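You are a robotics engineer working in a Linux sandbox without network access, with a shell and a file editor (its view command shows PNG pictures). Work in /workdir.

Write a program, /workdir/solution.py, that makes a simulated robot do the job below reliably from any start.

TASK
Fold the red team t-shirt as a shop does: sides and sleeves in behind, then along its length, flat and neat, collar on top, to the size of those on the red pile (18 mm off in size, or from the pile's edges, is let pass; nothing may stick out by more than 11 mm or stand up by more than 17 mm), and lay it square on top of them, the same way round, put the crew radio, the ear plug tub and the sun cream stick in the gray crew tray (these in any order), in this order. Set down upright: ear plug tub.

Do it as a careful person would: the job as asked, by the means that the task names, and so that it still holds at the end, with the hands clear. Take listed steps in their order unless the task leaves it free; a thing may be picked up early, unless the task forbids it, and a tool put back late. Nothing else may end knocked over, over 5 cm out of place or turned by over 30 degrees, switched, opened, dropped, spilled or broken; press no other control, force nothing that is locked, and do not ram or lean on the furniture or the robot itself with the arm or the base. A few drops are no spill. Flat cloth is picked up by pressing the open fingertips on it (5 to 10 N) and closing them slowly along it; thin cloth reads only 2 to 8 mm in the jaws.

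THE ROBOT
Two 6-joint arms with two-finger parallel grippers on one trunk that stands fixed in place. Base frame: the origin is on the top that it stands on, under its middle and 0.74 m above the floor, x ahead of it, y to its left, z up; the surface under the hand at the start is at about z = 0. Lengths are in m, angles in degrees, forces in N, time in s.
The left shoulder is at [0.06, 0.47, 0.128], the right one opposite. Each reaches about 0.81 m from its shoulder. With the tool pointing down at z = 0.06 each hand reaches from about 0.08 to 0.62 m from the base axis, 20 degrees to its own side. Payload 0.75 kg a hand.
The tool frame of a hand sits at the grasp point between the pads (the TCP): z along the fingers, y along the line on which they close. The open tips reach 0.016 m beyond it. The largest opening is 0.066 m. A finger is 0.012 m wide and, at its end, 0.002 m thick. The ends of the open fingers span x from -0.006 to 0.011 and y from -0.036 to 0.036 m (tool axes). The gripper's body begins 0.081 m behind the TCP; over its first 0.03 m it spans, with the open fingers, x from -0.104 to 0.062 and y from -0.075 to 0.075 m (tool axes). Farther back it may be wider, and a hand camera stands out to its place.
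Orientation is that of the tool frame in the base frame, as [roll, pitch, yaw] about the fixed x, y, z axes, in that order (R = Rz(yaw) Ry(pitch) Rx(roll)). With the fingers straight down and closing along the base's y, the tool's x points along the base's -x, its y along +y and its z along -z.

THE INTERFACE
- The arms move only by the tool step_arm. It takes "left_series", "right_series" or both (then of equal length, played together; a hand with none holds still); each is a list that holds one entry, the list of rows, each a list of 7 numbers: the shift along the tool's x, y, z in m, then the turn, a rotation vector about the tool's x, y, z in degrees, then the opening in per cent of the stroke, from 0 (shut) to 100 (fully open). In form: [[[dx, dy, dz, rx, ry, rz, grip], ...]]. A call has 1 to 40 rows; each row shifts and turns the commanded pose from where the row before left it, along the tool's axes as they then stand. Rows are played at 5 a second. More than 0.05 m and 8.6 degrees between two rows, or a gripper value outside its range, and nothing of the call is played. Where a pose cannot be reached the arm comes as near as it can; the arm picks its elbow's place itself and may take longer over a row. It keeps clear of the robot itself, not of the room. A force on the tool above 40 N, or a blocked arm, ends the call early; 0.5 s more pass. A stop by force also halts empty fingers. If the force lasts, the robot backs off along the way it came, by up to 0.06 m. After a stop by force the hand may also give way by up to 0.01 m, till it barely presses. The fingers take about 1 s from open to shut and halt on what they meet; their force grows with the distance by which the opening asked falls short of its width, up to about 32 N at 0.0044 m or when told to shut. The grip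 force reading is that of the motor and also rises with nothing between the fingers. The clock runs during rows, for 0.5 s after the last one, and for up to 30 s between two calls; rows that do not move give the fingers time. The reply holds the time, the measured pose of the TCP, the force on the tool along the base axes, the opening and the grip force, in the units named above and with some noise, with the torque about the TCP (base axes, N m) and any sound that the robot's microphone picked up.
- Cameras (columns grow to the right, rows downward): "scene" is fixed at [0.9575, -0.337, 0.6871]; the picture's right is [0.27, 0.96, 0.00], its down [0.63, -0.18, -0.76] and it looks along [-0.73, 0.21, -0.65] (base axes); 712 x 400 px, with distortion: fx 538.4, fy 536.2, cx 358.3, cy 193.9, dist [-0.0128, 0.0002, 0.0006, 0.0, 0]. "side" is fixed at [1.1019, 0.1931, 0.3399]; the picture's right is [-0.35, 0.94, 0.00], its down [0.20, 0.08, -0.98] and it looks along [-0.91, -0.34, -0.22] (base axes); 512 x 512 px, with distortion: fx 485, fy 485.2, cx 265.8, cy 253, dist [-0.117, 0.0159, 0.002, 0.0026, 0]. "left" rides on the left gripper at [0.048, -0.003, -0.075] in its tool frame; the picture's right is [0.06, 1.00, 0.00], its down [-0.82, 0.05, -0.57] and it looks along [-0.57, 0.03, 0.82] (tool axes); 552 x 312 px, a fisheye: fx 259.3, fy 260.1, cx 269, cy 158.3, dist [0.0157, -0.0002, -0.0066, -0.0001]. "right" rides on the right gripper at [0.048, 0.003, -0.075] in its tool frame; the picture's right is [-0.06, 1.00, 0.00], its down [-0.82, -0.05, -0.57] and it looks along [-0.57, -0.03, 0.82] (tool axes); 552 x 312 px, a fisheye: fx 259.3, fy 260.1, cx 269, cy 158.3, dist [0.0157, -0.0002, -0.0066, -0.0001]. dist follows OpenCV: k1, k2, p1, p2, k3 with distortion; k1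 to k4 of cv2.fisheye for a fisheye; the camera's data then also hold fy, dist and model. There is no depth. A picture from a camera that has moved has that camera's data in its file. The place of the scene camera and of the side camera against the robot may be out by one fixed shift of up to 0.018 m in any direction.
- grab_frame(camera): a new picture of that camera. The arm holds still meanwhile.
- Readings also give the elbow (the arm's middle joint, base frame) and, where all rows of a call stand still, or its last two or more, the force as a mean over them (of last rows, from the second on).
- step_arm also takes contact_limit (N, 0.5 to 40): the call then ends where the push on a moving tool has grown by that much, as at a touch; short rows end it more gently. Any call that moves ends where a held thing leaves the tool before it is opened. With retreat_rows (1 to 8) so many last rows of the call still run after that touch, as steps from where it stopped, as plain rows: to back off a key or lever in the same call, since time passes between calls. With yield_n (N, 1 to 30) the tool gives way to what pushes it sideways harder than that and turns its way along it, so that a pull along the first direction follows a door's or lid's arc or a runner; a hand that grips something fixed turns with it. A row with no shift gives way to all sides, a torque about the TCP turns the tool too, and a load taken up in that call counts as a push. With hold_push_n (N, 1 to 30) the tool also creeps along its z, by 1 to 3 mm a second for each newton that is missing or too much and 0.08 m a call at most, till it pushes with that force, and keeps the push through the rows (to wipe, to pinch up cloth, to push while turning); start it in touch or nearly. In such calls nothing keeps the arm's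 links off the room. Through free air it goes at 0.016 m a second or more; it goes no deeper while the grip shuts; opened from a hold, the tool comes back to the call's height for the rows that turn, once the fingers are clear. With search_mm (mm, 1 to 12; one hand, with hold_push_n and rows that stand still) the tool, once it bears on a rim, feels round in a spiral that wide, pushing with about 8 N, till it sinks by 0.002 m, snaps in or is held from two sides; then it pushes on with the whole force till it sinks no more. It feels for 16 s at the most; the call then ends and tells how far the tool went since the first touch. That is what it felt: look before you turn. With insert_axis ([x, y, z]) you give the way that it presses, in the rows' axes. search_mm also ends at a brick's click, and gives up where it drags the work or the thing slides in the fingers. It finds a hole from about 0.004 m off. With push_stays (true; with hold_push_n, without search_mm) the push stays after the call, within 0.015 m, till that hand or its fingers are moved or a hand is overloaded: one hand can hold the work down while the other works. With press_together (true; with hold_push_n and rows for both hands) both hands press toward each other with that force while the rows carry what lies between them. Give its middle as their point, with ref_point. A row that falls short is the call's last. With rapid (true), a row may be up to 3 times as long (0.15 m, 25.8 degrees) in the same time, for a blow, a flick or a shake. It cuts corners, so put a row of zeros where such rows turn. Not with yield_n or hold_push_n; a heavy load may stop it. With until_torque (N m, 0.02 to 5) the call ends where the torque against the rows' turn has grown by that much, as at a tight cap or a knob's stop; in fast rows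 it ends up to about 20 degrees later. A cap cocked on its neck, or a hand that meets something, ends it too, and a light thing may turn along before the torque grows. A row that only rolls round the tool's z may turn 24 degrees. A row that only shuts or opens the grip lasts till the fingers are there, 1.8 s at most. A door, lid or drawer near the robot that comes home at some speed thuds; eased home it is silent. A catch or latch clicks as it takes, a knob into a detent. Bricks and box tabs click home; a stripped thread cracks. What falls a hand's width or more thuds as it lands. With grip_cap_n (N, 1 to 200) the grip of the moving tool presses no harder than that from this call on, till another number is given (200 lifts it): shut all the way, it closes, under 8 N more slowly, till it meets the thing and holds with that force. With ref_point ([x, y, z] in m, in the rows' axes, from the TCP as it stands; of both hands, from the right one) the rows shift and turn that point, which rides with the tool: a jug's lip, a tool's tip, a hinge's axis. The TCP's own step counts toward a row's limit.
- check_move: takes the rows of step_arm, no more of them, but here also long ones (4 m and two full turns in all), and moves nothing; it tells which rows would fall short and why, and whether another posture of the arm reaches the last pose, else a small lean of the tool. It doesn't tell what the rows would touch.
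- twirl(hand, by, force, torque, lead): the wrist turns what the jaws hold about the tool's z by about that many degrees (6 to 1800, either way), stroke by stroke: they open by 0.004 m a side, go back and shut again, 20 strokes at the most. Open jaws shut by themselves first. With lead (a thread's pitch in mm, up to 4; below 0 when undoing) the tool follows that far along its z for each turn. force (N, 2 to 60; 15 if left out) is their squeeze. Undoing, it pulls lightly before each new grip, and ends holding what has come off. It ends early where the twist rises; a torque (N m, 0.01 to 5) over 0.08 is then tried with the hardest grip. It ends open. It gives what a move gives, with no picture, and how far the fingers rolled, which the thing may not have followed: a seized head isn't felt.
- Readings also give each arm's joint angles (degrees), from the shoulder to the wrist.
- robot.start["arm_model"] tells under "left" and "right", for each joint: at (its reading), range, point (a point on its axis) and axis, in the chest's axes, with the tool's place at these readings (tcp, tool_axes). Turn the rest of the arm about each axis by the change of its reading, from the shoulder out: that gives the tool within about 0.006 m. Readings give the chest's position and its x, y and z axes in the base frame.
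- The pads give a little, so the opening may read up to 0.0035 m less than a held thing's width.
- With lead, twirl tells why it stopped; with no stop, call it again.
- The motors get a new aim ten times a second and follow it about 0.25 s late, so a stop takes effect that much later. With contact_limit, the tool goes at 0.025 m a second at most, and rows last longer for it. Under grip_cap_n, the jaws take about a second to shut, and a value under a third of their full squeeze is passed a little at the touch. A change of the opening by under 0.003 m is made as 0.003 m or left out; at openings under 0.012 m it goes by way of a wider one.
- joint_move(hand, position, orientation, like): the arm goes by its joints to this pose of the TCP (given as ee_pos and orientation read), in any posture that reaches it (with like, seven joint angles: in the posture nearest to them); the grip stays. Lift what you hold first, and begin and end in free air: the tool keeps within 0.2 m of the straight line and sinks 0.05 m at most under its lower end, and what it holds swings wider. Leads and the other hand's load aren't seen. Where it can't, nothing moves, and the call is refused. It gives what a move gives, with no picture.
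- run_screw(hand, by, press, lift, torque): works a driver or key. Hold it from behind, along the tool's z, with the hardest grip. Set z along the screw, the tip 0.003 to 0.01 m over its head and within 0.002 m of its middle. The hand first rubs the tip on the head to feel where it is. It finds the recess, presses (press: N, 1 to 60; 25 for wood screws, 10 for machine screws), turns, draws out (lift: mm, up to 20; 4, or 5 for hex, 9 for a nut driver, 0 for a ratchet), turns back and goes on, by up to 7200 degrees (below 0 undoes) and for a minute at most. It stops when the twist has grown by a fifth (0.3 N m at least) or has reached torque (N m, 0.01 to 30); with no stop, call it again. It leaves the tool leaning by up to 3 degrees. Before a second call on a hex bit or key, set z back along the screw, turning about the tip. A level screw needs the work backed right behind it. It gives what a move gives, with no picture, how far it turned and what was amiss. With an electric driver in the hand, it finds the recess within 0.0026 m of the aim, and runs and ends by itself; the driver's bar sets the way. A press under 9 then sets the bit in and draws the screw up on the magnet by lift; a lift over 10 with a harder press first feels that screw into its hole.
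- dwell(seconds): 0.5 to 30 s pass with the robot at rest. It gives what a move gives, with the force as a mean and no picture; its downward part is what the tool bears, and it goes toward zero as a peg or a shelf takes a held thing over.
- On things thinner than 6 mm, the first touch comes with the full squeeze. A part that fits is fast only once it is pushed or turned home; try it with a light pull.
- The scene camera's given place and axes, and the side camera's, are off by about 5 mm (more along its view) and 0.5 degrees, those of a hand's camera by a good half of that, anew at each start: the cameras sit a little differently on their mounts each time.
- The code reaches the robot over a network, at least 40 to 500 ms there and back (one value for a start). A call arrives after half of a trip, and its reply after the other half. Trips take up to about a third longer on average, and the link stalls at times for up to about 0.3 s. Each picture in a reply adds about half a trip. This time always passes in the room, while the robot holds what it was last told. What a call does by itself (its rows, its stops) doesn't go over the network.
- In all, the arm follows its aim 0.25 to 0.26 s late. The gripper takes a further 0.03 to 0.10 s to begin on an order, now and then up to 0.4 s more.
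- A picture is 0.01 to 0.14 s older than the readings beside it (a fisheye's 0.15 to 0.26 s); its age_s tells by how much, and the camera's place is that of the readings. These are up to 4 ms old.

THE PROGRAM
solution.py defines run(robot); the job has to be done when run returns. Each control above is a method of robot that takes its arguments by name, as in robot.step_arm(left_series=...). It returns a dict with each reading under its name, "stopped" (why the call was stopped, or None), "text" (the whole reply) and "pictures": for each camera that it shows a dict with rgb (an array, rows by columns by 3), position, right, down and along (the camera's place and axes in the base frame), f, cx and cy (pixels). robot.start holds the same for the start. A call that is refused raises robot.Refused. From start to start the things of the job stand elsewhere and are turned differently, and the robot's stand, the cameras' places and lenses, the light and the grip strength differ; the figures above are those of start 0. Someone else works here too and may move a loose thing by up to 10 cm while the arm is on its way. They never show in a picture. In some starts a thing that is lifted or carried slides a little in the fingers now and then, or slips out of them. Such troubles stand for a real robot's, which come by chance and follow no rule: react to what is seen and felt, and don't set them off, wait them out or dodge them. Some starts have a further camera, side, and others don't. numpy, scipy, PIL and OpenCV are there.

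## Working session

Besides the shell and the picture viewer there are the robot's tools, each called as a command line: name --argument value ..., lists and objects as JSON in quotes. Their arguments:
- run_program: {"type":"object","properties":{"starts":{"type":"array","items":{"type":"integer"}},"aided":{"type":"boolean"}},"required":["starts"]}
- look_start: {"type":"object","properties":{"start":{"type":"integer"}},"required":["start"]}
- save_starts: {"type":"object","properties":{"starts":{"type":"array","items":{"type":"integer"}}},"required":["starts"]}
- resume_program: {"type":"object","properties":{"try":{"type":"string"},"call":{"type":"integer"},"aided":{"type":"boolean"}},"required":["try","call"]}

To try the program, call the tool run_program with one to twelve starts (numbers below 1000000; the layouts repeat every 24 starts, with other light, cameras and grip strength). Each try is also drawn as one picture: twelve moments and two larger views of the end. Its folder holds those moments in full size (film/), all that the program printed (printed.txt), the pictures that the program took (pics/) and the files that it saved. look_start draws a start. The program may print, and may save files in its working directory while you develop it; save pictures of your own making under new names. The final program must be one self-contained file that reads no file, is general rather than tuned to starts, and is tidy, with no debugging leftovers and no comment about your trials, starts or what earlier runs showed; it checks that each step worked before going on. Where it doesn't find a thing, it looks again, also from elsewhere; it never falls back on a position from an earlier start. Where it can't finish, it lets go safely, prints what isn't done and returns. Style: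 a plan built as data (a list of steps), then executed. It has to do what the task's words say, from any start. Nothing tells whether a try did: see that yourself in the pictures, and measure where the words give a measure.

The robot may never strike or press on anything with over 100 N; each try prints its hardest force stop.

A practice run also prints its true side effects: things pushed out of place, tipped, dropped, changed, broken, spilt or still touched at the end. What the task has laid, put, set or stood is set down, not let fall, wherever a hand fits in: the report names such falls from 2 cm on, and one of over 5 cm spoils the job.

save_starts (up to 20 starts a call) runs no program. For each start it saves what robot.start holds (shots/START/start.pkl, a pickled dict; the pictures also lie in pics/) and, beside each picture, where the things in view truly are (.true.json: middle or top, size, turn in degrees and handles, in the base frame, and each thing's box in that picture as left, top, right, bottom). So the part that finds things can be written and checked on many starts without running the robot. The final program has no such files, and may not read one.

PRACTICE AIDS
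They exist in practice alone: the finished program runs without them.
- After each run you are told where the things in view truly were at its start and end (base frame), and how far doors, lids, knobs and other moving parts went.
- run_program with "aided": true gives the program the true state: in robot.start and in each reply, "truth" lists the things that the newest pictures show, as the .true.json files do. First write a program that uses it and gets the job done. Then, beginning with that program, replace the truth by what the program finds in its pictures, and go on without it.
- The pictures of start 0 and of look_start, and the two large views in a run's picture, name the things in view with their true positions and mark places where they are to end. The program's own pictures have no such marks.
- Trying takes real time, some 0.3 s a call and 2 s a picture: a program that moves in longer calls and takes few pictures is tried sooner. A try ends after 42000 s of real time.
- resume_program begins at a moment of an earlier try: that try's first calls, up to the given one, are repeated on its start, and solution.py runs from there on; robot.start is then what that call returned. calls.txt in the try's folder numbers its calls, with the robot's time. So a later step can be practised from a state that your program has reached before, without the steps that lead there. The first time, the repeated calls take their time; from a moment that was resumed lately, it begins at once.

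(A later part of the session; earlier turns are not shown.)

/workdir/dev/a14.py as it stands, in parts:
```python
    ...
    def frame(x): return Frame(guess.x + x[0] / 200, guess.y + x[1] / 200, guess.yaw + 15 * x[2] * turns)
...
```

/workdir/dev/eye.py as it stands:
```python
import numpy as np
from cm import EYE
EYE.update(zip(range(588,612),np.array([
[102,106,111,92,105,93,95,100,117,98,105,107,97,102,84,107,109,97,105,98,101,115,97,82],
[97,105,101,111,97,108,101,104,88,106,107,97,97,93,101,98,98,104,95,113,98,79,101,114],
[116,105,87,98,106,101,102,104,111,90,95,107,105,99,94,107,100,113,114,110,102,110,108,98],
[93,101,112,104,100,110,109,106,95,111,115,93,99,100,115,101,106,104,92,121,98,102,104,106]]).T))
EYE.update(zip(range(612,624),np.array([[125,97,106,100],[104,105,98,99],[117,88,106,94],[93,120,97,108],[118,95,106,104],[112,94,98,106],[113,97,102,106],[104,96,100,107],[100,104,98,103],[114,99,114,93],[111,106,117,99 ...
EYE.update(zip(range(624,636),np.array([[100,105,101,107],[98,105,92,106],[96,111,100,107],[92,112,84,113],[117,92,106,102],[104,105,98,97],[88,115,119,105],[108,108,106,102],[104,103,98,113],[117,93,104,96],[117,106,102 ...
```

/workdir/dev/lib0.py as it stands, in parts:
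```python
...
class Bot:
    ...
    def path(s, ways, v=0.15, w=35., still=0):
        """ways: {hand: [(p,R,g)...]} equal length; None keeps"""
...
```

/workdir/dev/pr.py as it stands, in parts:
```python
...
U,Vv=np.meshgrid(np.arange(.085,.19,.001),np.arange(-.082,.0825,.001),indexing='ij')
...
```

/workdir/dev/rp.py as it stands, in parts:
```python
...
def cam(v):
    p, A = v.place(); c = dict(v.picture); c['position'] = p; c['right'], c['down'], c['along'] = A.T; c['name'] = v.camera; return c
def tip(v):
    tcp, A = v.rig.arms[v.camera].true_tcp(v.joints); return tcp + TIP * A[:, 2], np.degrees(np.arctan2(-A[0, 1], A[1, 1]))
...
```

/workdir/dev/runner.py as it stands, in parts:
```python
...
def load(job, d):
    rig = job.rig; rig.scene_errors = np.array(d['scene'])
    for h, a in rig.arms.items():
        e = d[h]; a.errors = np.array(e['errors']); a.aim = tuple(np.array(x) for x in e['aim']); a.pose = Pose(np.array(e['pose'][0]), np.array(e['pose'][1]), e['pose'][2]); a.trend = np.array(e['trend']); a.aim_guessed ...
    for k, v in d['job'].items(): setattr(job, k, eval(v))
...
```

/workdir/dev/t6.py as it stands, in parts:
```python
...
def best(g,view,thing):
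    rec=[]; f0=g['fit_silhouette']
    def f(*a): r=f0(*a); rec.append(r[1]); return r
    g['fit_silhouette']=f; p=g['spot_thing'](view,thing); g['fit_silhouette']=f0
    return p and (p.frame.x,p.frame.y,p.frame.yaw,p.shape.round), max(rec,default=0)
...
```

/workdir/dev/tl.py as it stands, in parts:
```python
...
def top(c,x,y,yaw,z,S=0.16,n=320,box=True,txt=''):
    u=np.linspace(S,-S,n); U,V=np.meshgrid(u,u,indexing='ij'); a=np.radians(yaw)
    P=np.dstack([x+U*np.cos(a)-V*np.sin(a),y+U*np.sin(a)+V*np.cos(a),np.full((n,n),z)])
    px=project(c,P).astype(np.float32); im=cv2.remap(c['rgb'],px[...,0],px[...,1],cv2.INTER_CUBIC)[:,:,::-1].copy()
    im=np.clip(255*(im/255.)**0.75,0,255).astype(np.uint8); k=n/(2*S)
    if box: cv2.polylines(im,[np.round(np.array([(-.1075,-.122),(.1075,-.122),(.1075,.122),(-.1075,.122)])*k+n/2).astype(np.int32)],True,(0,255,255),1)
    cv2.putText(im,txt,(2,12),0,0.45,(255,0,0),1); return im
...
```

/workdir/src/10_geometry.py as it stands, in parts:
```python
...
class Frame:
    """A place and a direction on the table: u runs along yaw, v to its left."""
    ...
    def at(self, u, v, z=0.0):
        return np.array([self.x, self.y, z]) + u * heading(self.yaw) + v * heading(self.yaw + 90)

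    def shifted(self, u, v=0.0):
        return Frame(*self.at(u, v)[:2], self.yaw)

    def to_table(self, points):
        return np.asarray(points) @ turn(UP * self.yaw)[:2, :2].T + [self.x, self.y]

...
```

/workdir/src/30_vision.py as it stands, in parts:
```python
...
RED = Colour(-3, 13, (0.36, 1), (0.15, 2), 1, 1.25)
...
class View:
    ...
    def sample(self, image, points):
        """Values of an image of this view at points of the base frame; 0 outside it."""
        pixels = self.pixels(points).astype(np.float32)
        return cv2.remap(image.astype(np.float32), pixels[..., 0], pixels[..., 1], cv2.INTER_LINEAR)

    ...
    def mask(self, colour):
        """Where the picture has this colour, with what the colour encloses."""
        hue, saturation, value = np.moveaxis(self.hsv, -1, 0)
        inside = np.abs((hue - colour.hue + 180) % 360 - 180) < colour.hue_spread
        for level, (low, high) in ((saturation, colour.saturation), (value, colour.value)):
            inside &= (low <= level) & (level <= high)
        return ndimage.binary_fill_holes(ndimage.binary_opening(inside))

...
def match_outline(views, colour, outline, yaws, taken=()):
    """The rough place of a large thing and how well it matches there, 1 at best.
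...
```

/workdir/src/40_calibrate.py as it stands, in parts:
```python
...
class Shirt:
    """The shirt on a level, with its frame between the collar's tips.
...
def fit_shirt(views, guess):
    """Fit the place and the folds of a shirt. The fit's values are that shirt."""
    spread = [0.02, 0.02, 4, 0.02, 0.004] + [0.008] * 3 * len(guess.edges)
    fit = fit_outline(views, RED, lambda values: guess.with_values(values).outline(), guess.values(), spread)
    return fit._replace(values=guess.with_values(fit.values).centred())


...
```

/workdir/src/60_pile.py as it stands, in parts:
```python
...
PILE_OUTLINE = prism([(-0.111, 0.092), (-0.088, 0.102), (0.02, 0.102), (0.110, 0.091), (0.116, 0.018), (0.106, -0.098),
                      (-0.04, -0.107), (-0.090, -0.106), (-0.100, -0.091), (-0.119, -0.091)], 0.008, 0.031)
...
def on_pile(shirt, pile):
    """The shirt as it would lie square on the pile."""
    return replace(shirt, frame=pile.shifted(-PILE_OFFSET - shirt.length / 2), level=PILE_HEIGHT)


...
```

```bash
cd /workdir && cat dev/mg.py; ls runs | sed 's/_start.*//' | sort | uniq -c | tail -22; ls runs/149_start630; sed -n 120,150p runs/149_start630/calls.txt | cut -c1-260; cat dev/runner.py; python3 -c "
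import pickle;A=pickle.load(open('dev/pr.pkl','rb'));print(sorted({k[:3] for k in A}),len(A))"; nproc
```

```text
import sys; sys.path.insert(0,'/workdir/dev')
from rp import *
from eye import EYE
from multiprocessing import Pool
def one(d):
  try:
    rig,views=load(d)
    P2=[(a,b) for a,b in zip(views,views[1:]) if a.camera=='left' and b.camera=='right']
    lay=[p for p in P2 if abs(tip(p[0])[1]-tip(p[1])[1])<8 and abs(tip(p[0])[0][2]-.2)<.012 and p[0].n>100][0]
    side=[p for p in P2 if p[0].n<lay[0].n and abs(tip(p[0])[1]-tip(p[1])[1])>150 and tip(p[0])[0][2]>.21]
    low=[p for p in P2 if p[0].n<lay[0].n and abs(tip(p[0])[1]-tip(p[1])[1])>150 and .095<tip(p[0])[0][2]<.12]
    held=[v for v in views if v.n<lay[0].n][-2:]
    mid=lambda a,b: Frame(*((tip(a)[0]+tip(b)[0])/2)[:2],(tip(a)[1]+tip(b)[1])/2)
    l=fit_shirt(list(side[-2]),Shirt(mid(*side[-2]).shifted(-.252),SHIRT_LENGTH,{1:FOLDED_EDGE,-1:FOLDED_EDGE})).values
    s=fit_shirt(list(side[-1]),Shirt(l.frame.shifted(.01),.2425,{k:l.edge(k,np.linspace(.025,.2525,3))+.002 for k in (1,-1)})).values
    line=s.frame.shifted(s.length-.014); line=replace(line,yaw=line.yaw+1.1); us=np.arange(-.02,.04,.0005); m=[]
    for v,k in zip(side[-1],(1,-1)):
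        m.append(1e3*np.median(us[0]+.0005*v.sample(v.mask(RED),[[line.at(u,k*w,.016) for u in us] for w in np.arange(.06,.08,.004)]).sum(1)))
    return dict(n=int(d[-3:]),mL=m[0],mR=m[1],dm=m[0]-m[1],mx=max(m),mn=min(m),len=s.length*1e3,extra=held[0].n-low[-1][0].n-6,extra1=side[-1][0].n-low[0][0].n)
  except Exception as e: print(d,repr(e))
if __name__=='__main__':
    R=[r for r in Pool(4).map(one,[d for a in sys.argv[1:] for d in sorted(glob.glob(f'/workdir/runs/{a}*'))]) if r]
    E=np.array([EYE[r['n']] for r in R]); Y=dict(common=E@[1,-1,1,-1]/4,shear=E@[1,-1,-1,1]/2,up=E@[1,-1,0,0]/2,lo=E@[0,0,1,-1]/2); Y['abs']=abs(Y['shear'])
    print(len(R),' '*19,*[f'{k:>7}' for k in Y])
    for k in R[0]:
        x=np.array([r[k] for r in R]); print(f'{k:8}{x.mean():7.1f}{x.std():7.1f}',*[f'{np.corrcoef(x,y)[0,1]:7.2f}' for y in Y.values()])
    print([(r['n'],round(r['mL']),round(r['mR']),r['extra'],int(s)) for r,s in zip(R,Y['shear']) if abs(s)>11 or r['n'] in (621,633,605,614,627)])
      1 128
     12 129
     12 130
     12 131
     12 132
     12 133
     12 134
      1 135
     12 136
     12 137
      1 138
      1 139
     12 140
     10 141
      6 142
     12 143
     12 144
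     12 145
     12 146
     12 147
      1 148
     12 149
cal.pkl
calls.txt
film
film.png
pics
printed.txt
solution.py
120 225.6 s step_arm
121 227.1 s step_arm
122 229.8 s step_arm
123 230.1 s grab_frame
124 232.3 s step_arm
125 236.2 s step_arm
126 236.4 s grab_frame
127 236.8 s grab_frame
128 237.1 s grab_frame
129 239.3 s step_arm
130 243.6 s step_arm
131 246.7 s step_arm
132 246.9 s grab_frame
133 247.2 s grab_frame
134 248.7 s step_arm
135 251.3 s step_arm
136 255.1 s step_arm
137 257.8 s step_arm
138 258.0 s grab_frame
139 258.3 s grab_frame
140 260.8 s step_arm
141 264.8 s step_arm
142 266.8 s step_arm
143 267.9 s step_arm
144 270.0 s step_arm
145 272.1 s step_arm
146 273.3 s step_arm
147 276.8 s step_arm
148 279.7 s step_arm
149 280.1 s grab_frame
150 280.4 s grab_frame

# ======================= dev runner =======================
import pickle, json, time, sys
from numpy import array
np.set_printoptions(linewidth=200, suppress=True, precision=4)
T0 = time.time(); VIEWS = []; CK = None; ONLY = None; STOP = None; SNAP = True; VERBOSE = True; SIDES = ('length', 'lay')
LOG = open('log.txt', 'w')
def P(*a):
    print(*a, file=LOG, flush=True)
    if str(a[0]).startswith(('Not done', '   REFUSED')): print(*a, flush=True)
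def mm(x): return np.round(np.asarray(x, float) * 1e3).astype(int).tolist()
def fr(f): return f'({f.x*1e3:.0f},{f.y*1e3:.0f},{f.yaw:.1f})' if f else 'None'
def sh(s): return f'{fr(s.frame)} len {s.length*1e3:.0f} skew {s.skew*1e3:.0f} ' + ' '.join(f'{k}:{mm(v)}' for k, v in s.edges.items())
class Counted:
    def __init__(s, robot, n=0): s._r = robot; s.n = n; s.start = robot.start; s.Refused = robot.Refused; s.truth = robot.start.get('truth'); s.merged = {}
    def __getattr__(s, name):
        f = getattr(s._r, name)
        def g(*a, **k):
            s.n += 1
            try: r = f(*a, **k)
            except s._r.Refused as e: P('   REFUSED', name, e); raise
            if r.get('truth'):
                s.truth = r['truth']
                if r.get('pictures'): s.merged.update({(t['name'], 'folded' in t['name'] and t['centre'][2] > 0.02): t for t in r['truth'] if 'centre' in t})
            if r.get('stopped') or 'out of reach' in r['text']: P('   STOP', s.n, name, r.get('stopped'), '|', r['text'][:300].replace('\n', ' '))
            if r.get('sound') or r.get('heard'): P('   SOUND', s.n, r.get('sound') or r.get('heard'))
            return r
        return g
def say(rig, tag, hands=HANDS):
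    L = rig.reply
    P(f"   {tag} #{rig.robot.n} t={L['time_s']:.1f} " + ' | '.join(f"{h[0]} {mm(rig.where(h).tip)} e{mm(rig.where(h).tip-rig.arms[h].pose.tip)} F{np.round(L[h+'_ft_force']).astype(int).tolist()} w{L[h+'_width']*1e3:.1f}" for h in hands))
def _wrap():
    g = globals()
    pp0 = g['push_pile']
    def pp(job, face, push, longest=LONGEST_PUSH):
        P(f'   PUSH way {face.way} len {min(longest, push.length)*1e3:.0f}/{push.length*1e3:.0f} bend {push.first:.1f} {push.last:.1f} slant {push.slant:.1f} from {fr(job.pile)}'); pp0(job, face, push, longest); P('      -> pile', fr(job.pile))
    g['push_pile'] = pp
    look0, play0, fs0, fp0, st0, mo0 = Rig.look, Rig.play, g['fit_shirt'], g['fit_place'], g['spot_thing'], g['match_outline']
    def look(rig, camera):
        v = look0(rig, camera); p, A = v.place(); c = dict(v.picture); c['position'] = p; c['right'], c['down'], c['along'] = A.T; c['name'] = camera; c['truth'] = rig.robot.truth; c['call'] = rig.robot.n
        VIEWS.append(c); return v
    def play(rig, rows, **o):
        r = play0(rig, rows, **o)
        if VERBOSE and min(p[-1].tip[2] for p in rows.values()) < 0.075 or any(rig.arms[h].pose.opening == 0 for h in rows): say(rig, sys._getframe(3).f_code.co_name[:10] if sys._getframe(2).f_code.co_name == 'move' else sys._getframe(1).f_code.co_name[:10], list(rows))
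        return r
    def fs(views, guess):
        f = fs0(views, guess); P(f'   shirt guess {sh(guess)}\n   shirt fit   {sh(f.values)} misfit {f.misfit:.1f} seen {f.seen:.2f} [view {len(VIEWS)-1}]'); return f
    def fp(views, colour, outline, guess):
        f = fp0(views, colour, outline, guess); P(f"   {'pile' if colour is RED else 'tray'} guess {fr(guess)} fit {fr(f.values)} misfit {f.misfit:.1f} seen {f.seen:.2f} [view {len(VIEWS)-1}]"); return f
    def st(view, thing):
        r = st0(view, thing); P(f"   spot {thing.name} {fr(r.frame) + ('' if r.shape is thing.shapes[0] else ' LYING') if r else None} [view {len(VIEWS)-1}]"); return r
    def mo(*a, **k):
        r = mo0(*a, **k); P(f'   match {fr(r[0])} {r[1]:.2f}'); return r
    Rig.look, Rig.play, g['fit_shirt'], g['fit_place'], g['spot_thing'], g['match_outline'] = look, play, fs, fp, st, mo
def snap(rig, cams=('scene', 'side')):
    for c in cams:
        if c in rig.robot.start['pictures'] or c == 'scene':
            try: rig.look(c)
            except rig.robot.Refused: pass
def save(job, name, done):
    rig = job.rig
    with np.printoptions(precision=17, suppress=False):
        d = dict(call=rig.robot.n, done=sorted(x for x in done if x), scene=rig.scene_errors.tolist(), job={k: repr(getattr(job, k)) for k in ('shirt', 'pile', 'pile_home')})
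    for h, a in rig.arms.items():
        d[h] = dict(errors=a.errors.tolist(), aim=[x.tolist() for x in a.aim], pose=[a.pose.tip.tolist(), a.pose.axes.tolist(), float(a.pose.opening)], trend=a.trend.tolist())
    json.dump(d, open(f'ck_{name}.json', 'w'))
def load(job, d):
    rig = job.rig; rig.scene_errors = np.array(d['scene'])
    for h, a in rig.arms.items():
        e = d[h]; a.errors = np.array(e['errors']); a.aim = tuple(np.array(x) for x in e['aim']); a.pose = Pose(np.array(e['pose'][0]), np.array(e['pose'][1]), e['pose'][2]); a.trend = np.array(e['trend']); a.aim_guessed = False
    for k, v in d['job'].items(): setattr(job, k, eval(v))
def truths(rig):
    for t in rig.robot.merged.values():
        if t['name'] == 'red team t-shirt': P('   TRUE shirt corners', [mm(p) for p in t['corners']], 'own', [mm(p) for p in t['own_corners']], 'neck', mm(t['neck']), 'top', t['top_z'])
        elif any(k in t['name'] for k in ('folded', 'pile', 'tray', 'radio', 'tub', 'stick')) and 'centre' in t: P('   TRUE', t['name'], mm(t['centre']), t.get('yaw'), t.get('tilt', ''))
def run(robot):
    _wrap()
    job, done = Job(Rig(Counted(robot, CK['call'] if CK else 0))), {None}
    if CK: load(job, CK); done |= set(CK['done'])
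    for step in PLAN:
        if step.name in done or (ONLY and step.name not in ONLY): continue
        if step.needs not in done and not ONLY: P('Not done:', step.what); continue
        P(f"== {step.name} t={job.rig.reply['time_s']:.0f} real={time.time()-T0:.0f} call={job.rig.robot.n}"); VIEWS.clear(); ok = True
        try:
            perform(job, step); done.add(step.name)
        except (Failed, robot.Refused) as trouble:
            P(f'Not done: {step.what} ({trouble})'); ok = False; snap(job.rig); let_go(job.rig)
        finally:
            if step.name in SIDES and job.shirt: sides(job)
            if SNAP and step.name not in ('shirt', 'pile', 'stick', 'tub', 'radio'): snap(job.rig); truths(job.rig)
            pickle.dump(VIEWS, open(step.name + '.pkl', 'wb')); save(job, step.name, done)
        if step.name == 'shirt' and ok: P('   open shirt', sh(job.shirt))
        if step.name == STOP or (not ok and STOP): break
    P(f"== end t={job.rig.reply['time_s']:.0f} real={time.time()-T0:.0f} call={job.rig.robot.n}")
def sides(job, near=True):
    """low views of the shirt from both sides and from the collar end"""
    rig, s = job.rig, job.shirt; f = s.frame; z = s.level + 0.035
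    mid = min(s.length, 0.3) / 2
    try:
        look_from(rig, {h: Pose(f.at(mid, a.side * 0.22, z + 0.12), tool_axes(f.yaw - 90 * a.side, 0), STROKE) for h, a in rig.arms.items()})
        look_from(rig, {h: Pose(f.at(mid, a.side * 0.19, z + 0.03), tool_axes(f.yaw - 90 * a.side, 25), STROKE) for h, a in rig.arms.items()})
        rig.move({h: [Pose(f.at(mid, a.side * 0.22, z + 0.14))] for h, a in rig.arms.items()}, speed=TRAVEL)
        rig.park()
        if s.level:
            look_from(rig, {'left': Pose(f.at(-0.10, 0, z + 0.1), tool_axes(f.yaw, 0), STROKE)})
            look_from(rig, {'left': Pose(f.at(-0.09, 0, z + 0.03), tool_axes(f.yaw, 22), STROKE)})
            rig.move({'left': [Pose(f.at(-0.09, 0, z + 0.15))]}, speed=TRAVEL); rig.park(['left'])
    except Failed as e: P('   sides failed', e)
['137', '140', '143', '144', '145', '146'] 70
2
```

```bash
cd /workdir && cat src/40_calibrate.py; cat dev/cm2.py | head -60
```

```text
# ---------------------------------------------------------------- the shirt as it lies

# One half of the shirt's pattern: u from the collar's tips to the hem, v across.
HALF_PATTERN = np.array([(0.0175, 0), (0.0155, 0.0241), (0.0088, 0.0469), (0, 0.0573), (0.0125, 0.0705),
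                         (0.0503, 0.1688), (0.1198, 0.2854), (0.2239, 0.2199), (0.2067, 0.182), (0.5036, 0.182)])
SHIRT_LENGTH, BODY_HALF_WIDTH = HALF_PATTERN[-1]
SLEEVE_HALF_WIDTH = HALF_PATTERN[:, 1].max()
SHOULDER_U = 0.025
CLOTH_Z = 0.003
FOLD_HEIGHT = 0.016


@dataclass
class Shirt:
    """The shirt on a level, with its frame between the collar's tips.

    edges holds for each side that is folded in (1 left, -1 right) how far its fold lies
    from the frame's axis at the shoulder, half way down and at the far end.
    """
    frame: Frame
    length: float = SHIRT_LENGTH
    edges: dict = field(default_factory=dict)
    skew: float = 0.0
    level: float = 0.0

    def stations(self):
        return np.linspace(SHOULDER_U, self.length, 3)

    def edge(self, side, u):
        return np.interp(u, self.stations(), self.edges[side])

    def own_outline(self):
        doubled = self.length < 0.75 * SHIRT_LENGTH
        halves = []
        for side in (1, -1):
            half = prism(HALF_PATTERN, CLOTH_Z, CLOTH_Z)
            if side in self.edges:
                top = FOLD_HEIGHT * (2 if doubled else 1) - 0.006
                half = np.vstack([half[:5], prism(np.c_[self.stations(), self.edges[side]], 0.006, top)])
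            half[-1, 0] = self.length + side * self.skew
            halves.append(half * [1, side, 1, 1] + [0, 0, self.level, self.level])
        return np.vstack([halves[0], halves[1][:0:-1]])

    def outline(self):
        return placed(self.own_outline(), self.frame)

    def values(self):
        return np.concatenate([astuple(self.frame), [self.length, self.skew], *self.edges.values()])

    def with_values(self, values):
        return replace(self, frame=Frame(*values[:3]), length=values[3], skew=values[4],
                       edges=dict(zip(self.edges, values[5:].reshape(-1, 3))))

    def centred(self):
        """The same shirt with its axis midway between two side folds."""
        if len(self.edges) < 2:
            return self
        line = np.polyfit(self.stations(), (self.edges[1] - self.edges[-1]) / 2, 1)
        frame = Frame(*self.frame.at(0, line[1])[:2], self.frame.yaw + np.degrees(line[0]))
        edges = {side: edge - side * np.polyval(line, self.stations()) for side, edge in self.edges.items()}
        return replace(self, frame=frame, edges=edges, skew=self.skew + line[0] * self.edges[1][-1])


def fit_shirt(views, guess):
    """Fit the place and the folds of a shirt. The fit's values are that shirt."""
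    spread = [0.02, 0.02, 4, 0.02, 0.004] + [0.008] * 3 * len(guess.edges)
    fit = fit_outline(views, RED, lambda values: guess.with_values(values).outline(), guess.values(), spread)
    return fit._replace(values=guess.with_values(fit.values).centred())


def find_shirt(job, expected):
    """Look at the shirt from both sides, and from elsewhere if need be, and note how it lies."""
    rig, views = job.rig, []
    for shift, height, yaw in ((0, 0.22, 90), (-0.08, 0.26, 50), (0.06, 0.18, 100)):
        poses = {}
        for hand, arm in rig.arms.items():
            v = 0.06 + (expected.edges[arm.side][1] if arm.side in expected.edges else BODY_HALF_WIDTH)
            poses[hand] = Pose(expected.frame.at(expected.length / 2 + shift, arm.side * v, height),
                               tool_axes(expected.frame.yaw - arm.side * yaw, 8), STROKE)
        views += look_from(rig, poses)
        fit = fit_shirt(views, expected)
        if fit.seen < 0.6:
            yaws = expected.frame.yaw + np.arange(-20, 21, 4)
            frame, _ = match_outline(views, RED, expected.own_outline(), yaws, [placed(PILE_OUTLINE, job.pile)])
            fit = fit_shirt(views, replace(expected, frame=frame))
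        if fit.seen >= 0.6:
            job.shirt = fit.values
            return job.shirt
    raise Failed("the shirt does not have the outline that it should have")


# ---------------------------------------------------------------- calibration on the open shirt

# Looks for the left hand, mirrored for the right: u, v, height, yaw, lean, roll.
SEARCH_LOOKS = [(0.20, 0.18, 0.24, -20, -10, 0), (0.34, 0.24, 0.26, -60, -5, 0), (0.20, 0.36, 0.28, 0, -10, 0)]
CALIBRATION_LOOKS = [(0.10, 0.14, 0.22, 0, -15, 0), (0.16, 0.20, 0.13, 35, 0, 0), (0.05, 0.06, 0.08, 0, 0, 0),
                     (0.16, 0.16, 0.12, -40, 0, 22), (0.26, 0.20, 0.17, -85, 0, 0), (0.36, 0.22, 0.10, -110, 10, 0),
                     (0.38, 0.16, 0.09, -20, 15, -20), (0.30, 0.14, 0.18, 10, 5, 0)]


def look_with_each_hand(rig, frame, looks):
    views = []
    for hand, arm in rig.arms.items():
        for u, v, z, yaw, lean, roll in looks:
            axes = tool_axes(frame.yaw + yaw * arm.side, lean, roll * arm.side)
            views += look_from(rig, {hand: Pose(frame.at(u, v * arm.side, z), axes, STROKE)})
        rig.park([hand])
    return views


def calibrate(rig, views, rough):
    """Fit the open shirt's frame and the errors of both arms and the scene camera to the shirt's outline."""
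    count, pattern = len(Arm.ERROR_SPREAD), Shirt(rough).own_outline()[:, :2]
    share = {"left": slice(3, 3 + count), "right": slice(3 + count, 3 + 2 * count), "scene": slice(3 + 2 * count, None)}
    edges = [(view, view.rays(view.edge(RED)[0][::4])) for view in views]

    def residuals_for(x):
        pairs = []
        for view, rays in edges:
            errors = x[share[view.camera]]
            distances = side_distances(Frame(*x[:3]).to_own(view.on_level(rays, CLOTH_Z, errors)), pattern)
            keep = (distances.min(1) < 0.04) & (rays @ view.place(errors)[1][2] < -0.35)
            pairs.append((view, rays[keep], distances.argmin(1)[keep]))

        def residuals(x):
            corners = np.c_[Frame(*x[:3]).to_table(pattern), np.full(len(pattern), CLOTH_Z)]
            out = []
            for view, rays, side in pairs:
                position, axes = view.place(x[share[view.camera]])
                planes = unit(np.cross(corners - position, np.roll(corners, -1, 0) - position)) @ axes
                out.append((rays * planes[side]).sum(1) * view.focal[0])
            return np.concatenate(out)
        return residuals

    spread = np.r_[0.05, 0.05, 5, Arm.ERROR_SPREAD, Arm.ERROR_SPREAD, [0.012] * 3, [0.5] * 3]
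    start = np.r_[astuple(rough), np.zeros(len(spread) - 3)]
    x, misfit = robust_fit(residuals_for, start, spread, [16, 16, 12, 8, 8, 6, 4, 4, 3, 2, 2, 1.5, 1, 1, 0.7, 0.7, 0.7])
    if len(misfit) < 400 or np.median(np.abs(misfit)) > 0.5:
        return None
    rig.scene_errors = x[share["scene"]]
    for arm in rig.arms.values():
        joints = arm.joints_for(arm.pose)
        arm.errors = x[share[arm.name]]
        tcp, axes = arm.true_tcp(joints)
        arm.pose = Pose(tcp + TIP * axes[:, 2], axes, arm.pose.opening)
    return Frame(*x[:3])


def find_open_shirt(job):
    rig, base = job.rig, Frame(0, 0, 0)
    for hand, arm in rig.arms.items():
        rig.jump(hand, arm.rest_pose)
    for look in SEARCH_LOOKS:
        views = [rig.look("scene")] + look_with_each_hand(rig, base, [look])
        rough, score = match_outline(views, RED, Shirt(base).own_outline(), range(-30, 31, 3))
        frame = score > 0.5 and calibrate(rig, views + look_with_each_hand(rig, rough, CALIBRATION_LOOKS), rough)
        if frame:
            job.shirt = Shirt(frame)
            return
    raise Failed("no open shirt is to be seen")


import sys; sys.path.insert(0,'/workdir/dev')
from rp import *
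from cm import one as one0, EYE
from fu import edges
from multiprocessing import Pool
def one(d):
  try:
    o=one0(d); rig,views=load(d)
    P2=[(a,b) for a,b in zip(views,views[1:]) if a.camera=='left' and b.camera=='right' and b.n==a.n+1]
    lays=[p for p in P2 if abs(tip(p[0])[1]-tip(p[1])[1])<8 and abs(tip(p[0])[0][2]-.2)<.012 and p[0].n>100]; lay=lays[0]
    side=[p for p in P2 if p[0].n<lay[0].n and abs(tip(p[0])[1]-tip(p[1])[1])>150 and tip(p[0])[0][2]>.21]
    mid=lambda a,b: Frame(*((tip(a)[0]+tip(b)[0])/2)[:2],(tip(a)[1]+tip(b)[1])/2)
    pv=[v for v in views if v.n<lay[0].n and v.camera=='left' and tip(v)[0][2]>.235][-1]
    p=fit_place([pv],RED,PILE_OUTLINE,mid(*lay).shifted(.15)).values.shifted(-PILE_OFFSET)
    E,_=edges(lays[-1],p); o['E']=np.array(E)
    l=fit_shirt(list(side[-2]),Shirt(mid(*side[-2]).shifted(-.252),SHIRT_LENGTH,{1:FOLDED_EDGE,-1:FOLDED_EDGE})).values
    def end(v,u0,sgn,vv,z):
        us=np.arange(-.03,.03,.0005); L=[[l.frame.at(u0+sgn*u,w,z) for u in us] for w in vv]
        return 1e3*np.median(u0+sgn*(us[0]+.0005*v.sample(v.mask(RED),L).sum(1)))
    for k,v in zip('LR',side[-2]):
        o['hem'+k]=end(v,l.length,1,np.arange(-.02,.021,.005),.004); o['neck'+k]=end(v,.0175,-1,np.arange(-.015,.016,.005),.004)
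    o['hemleft']=end(side[-2][0],l.length,1,np.arange(.05,.09,.005),.008)-o['hemL']; o['hemright']=end(side[-2][1],l.length,1,-np.arange(.05,.09,.005),.008)-o['hemR']
    o['dx']=(o['hemL']-o['hemR']+o['neckL']-o['neckR'])/2; o['lenL']=o['hemL']-o['neckL']; o['lenR']=o['hemR']-o['neckR']
    for k in ('hemL','hemR','neckL','neckR'): del o[k]
    f=fit_shirt(list(side[-3]),Shirt(mid(*side[-3]).shifted(-.252,-.043),SHIRT_LENGTH,{-1:FOLDED_EDGE})).values
    for i in range(3): o[f'f{i}']=f.edges[-1][i]*1e3
    o['fyaw']=f.frame.yaw; o['flen']=f.length*1e3; o['fy']=f.frame.y*1e3; o['x0']=rig.open[0]*1e3
    for h in HANDS:
        for i in (3,4,5): o[f'e{h[0]}{i}']=rig.arms[h].errors[i]
    return o
  except Exception as e: print(d,repr(e))
if __name__=='__main__':
    R=[r for r in Pool(4).map(one,[d for a in sys.argv[1:] for d in sorted(glob.glob(f'/workdir/runs/{a}*'))]) if r]; pickle.dump(R,open('dev/cm2.pkl','wb'))
    A=[r for r in R if r['n'] in EYE]; B=[r for r in R if r['n'] not in EYE]; print(len(A),len(B))
    Y=lambda S: [np.array([r['E'][0,0]-r['E'][1,0] for r in S])/2,np.array([r['E'][0,0]+r['E'][1,0] for r in S])]
    print([(y.mean().round(1),y.std().round(1)) for S in (A,B) for y in Y(S)])
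    for k in R[0]:
        if k=='E': continue
        x=np.array([r[k] for r in R]); print(f'{k:8}{x.mean():7.1f}{x.std():6.1f}',*[f"{np.corrcoef([r[k] for r in S],Y(S)[j])[0,1]:6.2f}" for j in (0,1) for S in (A,B)])
```

```bash
cd /workdir && export OMP_NUM_THREADS=1 && time python3 dev/pr.py 147 149 >/dev/null; python3 - <<'E'
import pickle,numpy as np
np.set_printoptions(linewidth=200,suppress=True,precision=2)
A=pickle.load(open('dev/pr.pkl','rb')); K=('long','pre1','pack','pre2','lay','smooth')
N=sorted(A); Y=np.array([[A[n][k][2] for k in K] for n in N]); V=np.array([[A[n][k][1] for k in K] for n in N]); U=np.array([[A[n][k][0] for k in K] for n in N])
print(len(N)); print('yaw',Y.mean(0),Y.std(0)); print(np.corrcoef(Y.T)); print('v',V.mean(0),V.std(0)); print('u',U.mean(0),U.std(0))
for i in np.argsort(-abs(Y[:,5]-Y[:,5].mean()))[:22]: print(N[i],Y[i],V[i][[2,5]],U[i][[2,5]])
E
```

```text
92
yaw [ 0.17  3.34 -7.55 -3.32 -2.11 -1.53] [ 4.15  8.48 12.89  9.25  8.67  7.1 ]
[[ 1.   -0.4  -0.1  -0.17  0.16 -0.06]
 [-0.4   1.    0.02  0.23  0.08  0.15]
 [-0.1   0.02  1.   -0.07 -0.13  0.09]
 [-0.17  0.23 -0.07  1.   -0.06  0.04]
 [ 0.16  0.08 -0.13 -0.06  1.    0.48]
 [-0.06  0.15  0.09  0.04  0.48  1.  ]]
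v [  0.85   0.1  -19.91   2.94   8.13   5.66] [ 6.91  9.42 18.81  9.71 11.27  8.42]
u [ -2.84   0.81 -16.18   3.02  37.34  39.32] [ 4.42 16.11 12.64 16.79 39.83 34.99]
149/630 [  4.57   6.49 -28.81   3.34  27.6   20.43] [ -4.86 -11.56] [-34.27  89.05]
143/569 [  1.21  -0.28 -30.87   4.82   7.9   18.22] [-8.75 -5.21] [-33.56  -1.07]
143/572 [  0.35  -4.44  -0.21 -11.58 -14.53 -20.21] [ 5.35 15.6 ] [-10.94  29.12]
143/565 [  2.18  -4.02   0.2  -18.37  -8.41 -16.33] [-46.99  10.55] [-9.2   9.36]
149/633 [-14.99   8.51   1.4   15.49   3.    13.06] [-0.53  4.02] [-7.47 12.39]
137/547 [  0.27   9.25   2.41   1.98  -8.55 -14.42] [-8.22 16.2 ] [-12.91  30.36]
146/611 [ 2.15  9.97  0.37  6.05 14.84 10.9 ] [-34.92  -0.15] [-5.25 59.99]
143/566 [-0.19 -7.22  0.8  -2.96 -3.02 10.28] [-31.57  -7.27] [-8.23 84.42]
149/634 [ 2.59 22.34  0.27  5.16 10.93  9.66] [ 2.23 -5.75] [ -7.36 -23.08]
143/564 [  0.78   0.19  -1.17  -6.81 -10.41 -12.27] [-7.27 10.89] [-11.53  21.85]
147/615 [  0.73   0.37  -0.89 -18.03  13.38   9.12] [-19.25 -10.4 ] [-7.41 63.66]
149/632 [ 3.19 11.79 -0.55 -9.74  8.92  8.92] [-11.38   6.23] [-5.22 90.21]
147/619 [ -0.22   9.69  -0.67  -4.77  -1.72 -11.97] [-43.68   5.78] [-11.31 -27.33]
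147/616 [ -0.04   0.34 -31.74 -10.95  -9.96 -11.53] [ 9.86 13.69] [-35.08  29.33]
149/625 [  2.17  17.17   2.27  10.47 -10.15   8.24] [-1.4  -8.86] [-7.42 -6.76]
145/597 [ -0.88  -3.62 -33.66  -7.5  -12.61 -10.87] [ 9.26 15.05] [-34.55  -7.6 ]
137/529 [  1.43 -14.68  -1.6  -15.6   -7.75   7.41] [ 4.2  -3.71] [-15.86   1.15]
140/562 [  2.44   6.58  -0.13   6.7  -10.29 -10.03] [-44.26   9.01] [-6.39 11.47]
149/626 [  2.03   3.99   1.52 -18.41  -4.56   6.44] [-34.42   3.87] [-10.28  57.05]
144/584 [ -1.14   0.88  -2.11   3.17 -12.8   -9.45] [-16.13  26.82] [-4.3  40.88]
146/604 [  0.28  -3.77 -21.64   4.26  -3.    -9.13] [-4.89 10.6 ] [-28.34  18.87]
137/527 [  1.74   1.55   1.93 -22.37  -6.7    5.64] [-35.79   4.76] [-8.4  67.48]
real	2m44.392s
user	5m7.080s
sys	0m4.043s
```

```bash
cd /workdir && export OMP_NUM_THREADS=1 && cat > dev/pw.py <<'E'
# pw.py run/start ... : ortho views at the stages round the lay
import sys; sys.path.insert(0,'/workdir/dev')
from rp import *
from tl import top
def stages(d):
    rig,views=load(d)
    P2=[(a,b) for a,b in zip(views,views[1:]) if a.camera=='left' and b.camera=='right' and b.n==a.n+1]
    fin=[p for p in P2 if abs(tip(p[0])[1]-tip(p[1])[1])<8 and abs(tip(p[0])[0][2]-.2)<.012 and p[0].n>100]
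    opp=[p for p in P2 if p[0].n<fin[0][0].n and abs(tip(p[0])[1]-tip(p[1])[1])>150]
    side=[p for p in opp if tip(p[0])[0][2]>.21]; low=[p for p in opp if .095<tip(p[0])[0][2]<.12]
    return rig,views,dict(long=side[-2],pre1=low[-2],pack=side[-1],pre2=low[-1],held=opp[-1],lay=fin[0],smooth=fin[-1])
def line(p):
    a,b=tip(p[0])[0],tip(p[1])[0]; return Frame(*((a+b)/2)[:2],np.degrees(np.arctan2(*(a-b)[1::-1]))-90)
if __name__=='__main__':
    rows=[]
    for a in sys.argv[1:]:
        r,s=a.split('/'); rig,views,S=stages(f'/workdir/runs/{r}_start{s}')
        l1,l2,p=line(S['pre1']),line(S['pre2']),line(S['lay']).shifted(.145); row=[]
        for k,f,z in (('long',l1.shifted(-.125),.012),('pack',l2.shifted(-.108),.022),('pre2',l2.shifted(-.108),.022),('held',p,.064),('lay',p,.064)):
            A,B=[top(cam(v),f.x,f.y,f.yaw,z,txt=a+' '+k) for v in S[k]]; row.append(np.hstack([A[:,:160],B[:,160:]]))
        rows.append(np.hstack(row))
    cv2.imwrite('/workdir/view/a.png',np.vstack(rows))
E
python3 dev/pw.py 149/630 146/609 146/611 149/627
```

```text
(no output)
```

View /workdir/view/a.png

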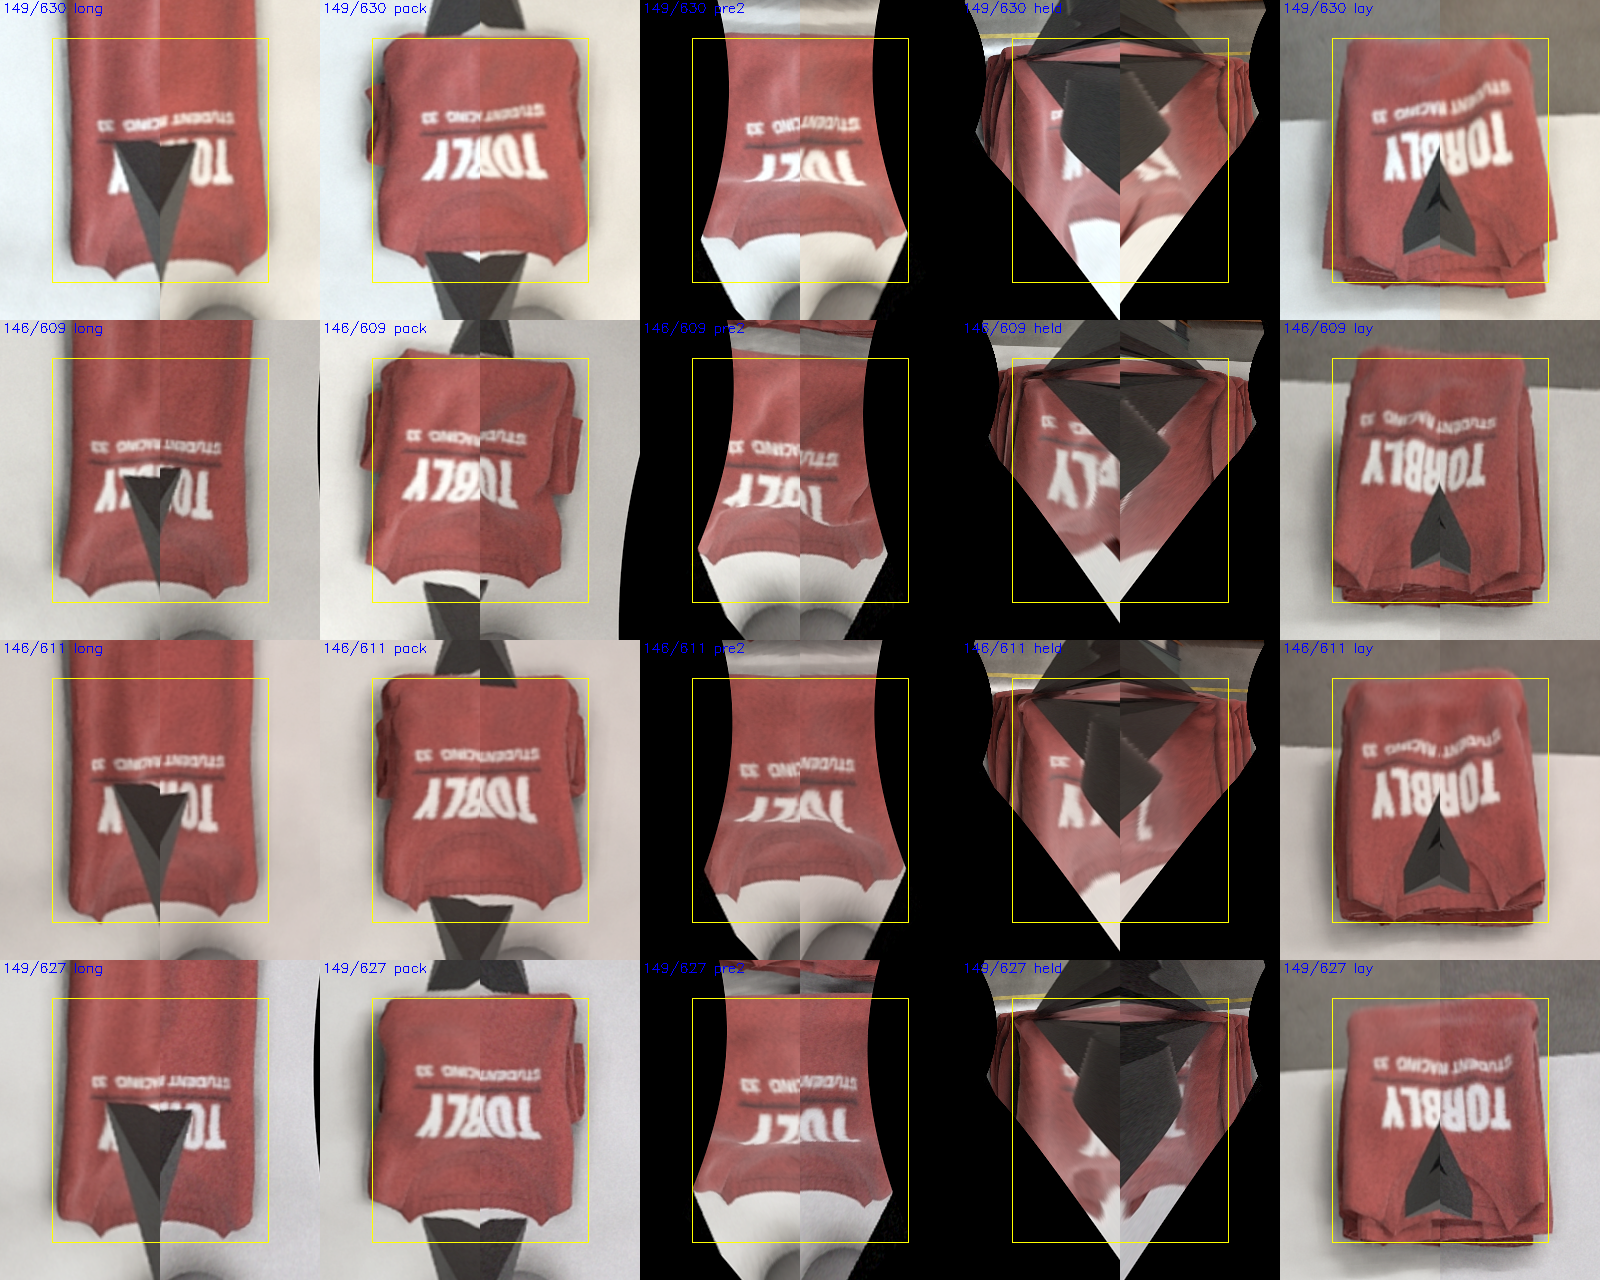

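```bash
cd /workdir && export OMP_NUM_THREADS=1 && cat > dev/px.py <<'E'
import sys; sys.path.insert(0,'/workdir/dev')
from pw import *
from multiprocessing import Pool
U,V=np.meshgrid(np.arange(-.19,.03,.001),np.arange(-.11,.1105,.001),indexing='ij')
def whiteness(v):
    inner=ndimage.binary_erosion(v.mask(RED),iterations=1)
    return np.clip((v.rgb[...,1]/(v.rgb[...,0]+1e-3)-.55)/.3,0,1)*(v.rgb[...,1]>.4)*inner
def angle(vs,f,z):
    """print's angle in frame f (whose origin is near the fold), u of the small line at the print's middle, v of the print"""
    g=np.dstack([f.to_table(np.dstack([U,V])),z+0*U]); out=[]
    for v in vs:
        w=v.sample(whiteness(v),g); k=w>.1; u,vv,ww=U[k]*1e3,V[k]*1e3,w[k]
        if ww.sum()<900: out.append([np.nan]*4); continue
        v0=np.average(vv,weights=ww); A=np.arange(-14,14.01,.2); best=[]
        for a in A:
            h=ndimage.gaussian_filter1d(np.histogram(u+(vv-v0)*np.tan(np.radians(a)),np.arange(-200,40,.25),weights=ww)[0],4); best.append((np.diff(h)**2).sum())
        a=A[np.argmax(best)]; t=u+(vv-v0)*np.tan(np.radians(a)); m=np.average(t,weights=ww)
        s=t>m+28
        for _ in range(3):
            c=np.polyfit(vv[s]-v0,u[s],1,w=np.sqrt(ww[s])); s=np.abs(u-np.polyval(c,vv-v0))<9
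        out.append([a,-np.degrees(np.arctan(c[0])),c[1],v0])
    return np.array(out)
def edge(v,f,z,vv):
    us=np.arange(-.03,.04,.0005); return 1e3*np.median(us[0]+.0005*v.sample(v.mask(RED),[[f.at(u,w,z) for u in us] for w in vv+np.arange(-.008,.009,.004)]).sum(1))
def one(d):
  try:
    rig,views,S=stages(d); o=dict(name=d[-12:].replace('_start','/'))
    l1,l2=line(S['pre1']),line(S['pre2'])
    o['long']=angle(S['long'],l1,.012); o['pre1']=angle(S['pre1'],l1,.012); o['pack']=angle(S['pack'],l2,.028)
    o['m']=[edge(v,l2,.016,k*.07) for v,k in zip(S['pack'],(1,-1))]; o['l1']=astuple(l1); o['l2']=astuple(l2); o['held']=astuple(line(S['held']))
    lv=[v for v in views if v.camera=='left' and v.n>S['smooth'][1].n and tip(v)[0][2]>.235][:5]
    Sh=Shirt(Frame(0,0,0),.244,{1:np.array([.11,.106,.1]),-1:np.array([.11,.106,.1])}); F=[]
    for v in lv[:3]:
        q,sc=match_outline([v],RED,PILE_OUTLINE,range(-30,31,6))
        if sc<.45: continue
        f=fit_shirt([v],on_pile(Sh,q)).values; g=f.frame.shifted(f.length); e=[edge(v,g,.055,k*.065) for k in (1,-1)]
        g=g.shifted(np.mean(e)/1e3); g.yaw-=np.degrees((e[0]-e[1])/130); F.append(np.r_[angle([v],g,.064)[0],g.yaw-f.frame.yaw])
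    o['fin']=np.array(F); return o
  except Exception as e: print(d,repr(e))
if __name__=='__main__':
    import warnings; warnings.simplefilter('ignore')
    R=[r for r in Pool(2).map(one,[d for a in sys.argv[1:] for d in sorted(glob.glob(f'/workdir/runs/{a}*'))]) if r]
    f='/workdir/dev/px.pkl'; A=pickle.load(open(f,'rb')) if os.path.exists(f) else {}; A.update({r['name']:r for r in R}); pickle.dump(A,open(f,'wb'))
    for r in R[:12]: print(r['name'],'long',r['long'][:,1].round(1),'pack',r['pack'][:,0].round(1),r['pack'][:,1].round(1),r['pack'][:,2].round(),'m',np.round(r['m']),'fin',r['fin'][:,1].round(1),r['fin'][:,2].round())
E
time python3 dev/px.py 149
```

```text
/workdir/runs/149_start624 TypeError('expected non-empty vector for x')
/workdir/runs/149_start625 TypeError('expected non-empty vector for x')
/workdir/runs/149_start630 TypeError('expected non-empty vector for x')
/workdir/runs/149_start631 TypeError('expected non-empty vector for x')
/workdir/runs/149_start634 TypeError('expected non-empty vector for x')
/workdir/runs/149_start635 IndexError('list index out of range')
/workdir/runs/149_start626 TypeError('expected non-empty vector for x')
/workdir/runs/149_start627 TypeError('expected non-empty vector for x')
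/workdir/runs/149_start628 TypeError('expected non-empty vector for x')
/workdir/runs/149_start629 TypeError('expected non-empty vector for x')
/workdir/runs/149_start632 TypeError('expected non-empty vector for x')
/workdir/runs/149_start633 TypeError('expected non-empty vector for x')
real	0m13.154s
user	0m24.039s
sys	0m1.426s
```

```bash
cd /workdir && export OMP_NUM_THREADS=1 && cat > /tmp/t.py <<'E'
import sys; sys.path.insert(0,'/workdir/dev')
from px import *
rig,views,S=stages('/workdir/runs/149_start630'); l1,l2=line(S['pre1']),line(S['pre2']); ims=[]
for k,f,z in (('long',l1,.012),('pre1',l1,.012),('pack',l2,.028)):
    g=np.dstack([f.to_table(np.dstack([U,V])),z+0*U])
    for v in S[k]: ims.append(np.vstack([v.sample(whiteness(v),g),v.sample(v.rgb[...,1]/(v.rgb[...,0]+1e-3),g),v.sample(v.mask(RED),g)]))
cv2.imwrite('view/a.png',np.clip(np.hstack(ims),0,1)*255)
E
python3 /tmp/t.py
```

```text
[ WARN:0@2.460] global loadsave.cpp:1063 imwrite_ Unsupported depth image for selected encoder is fallbacked to CV_8U.
```

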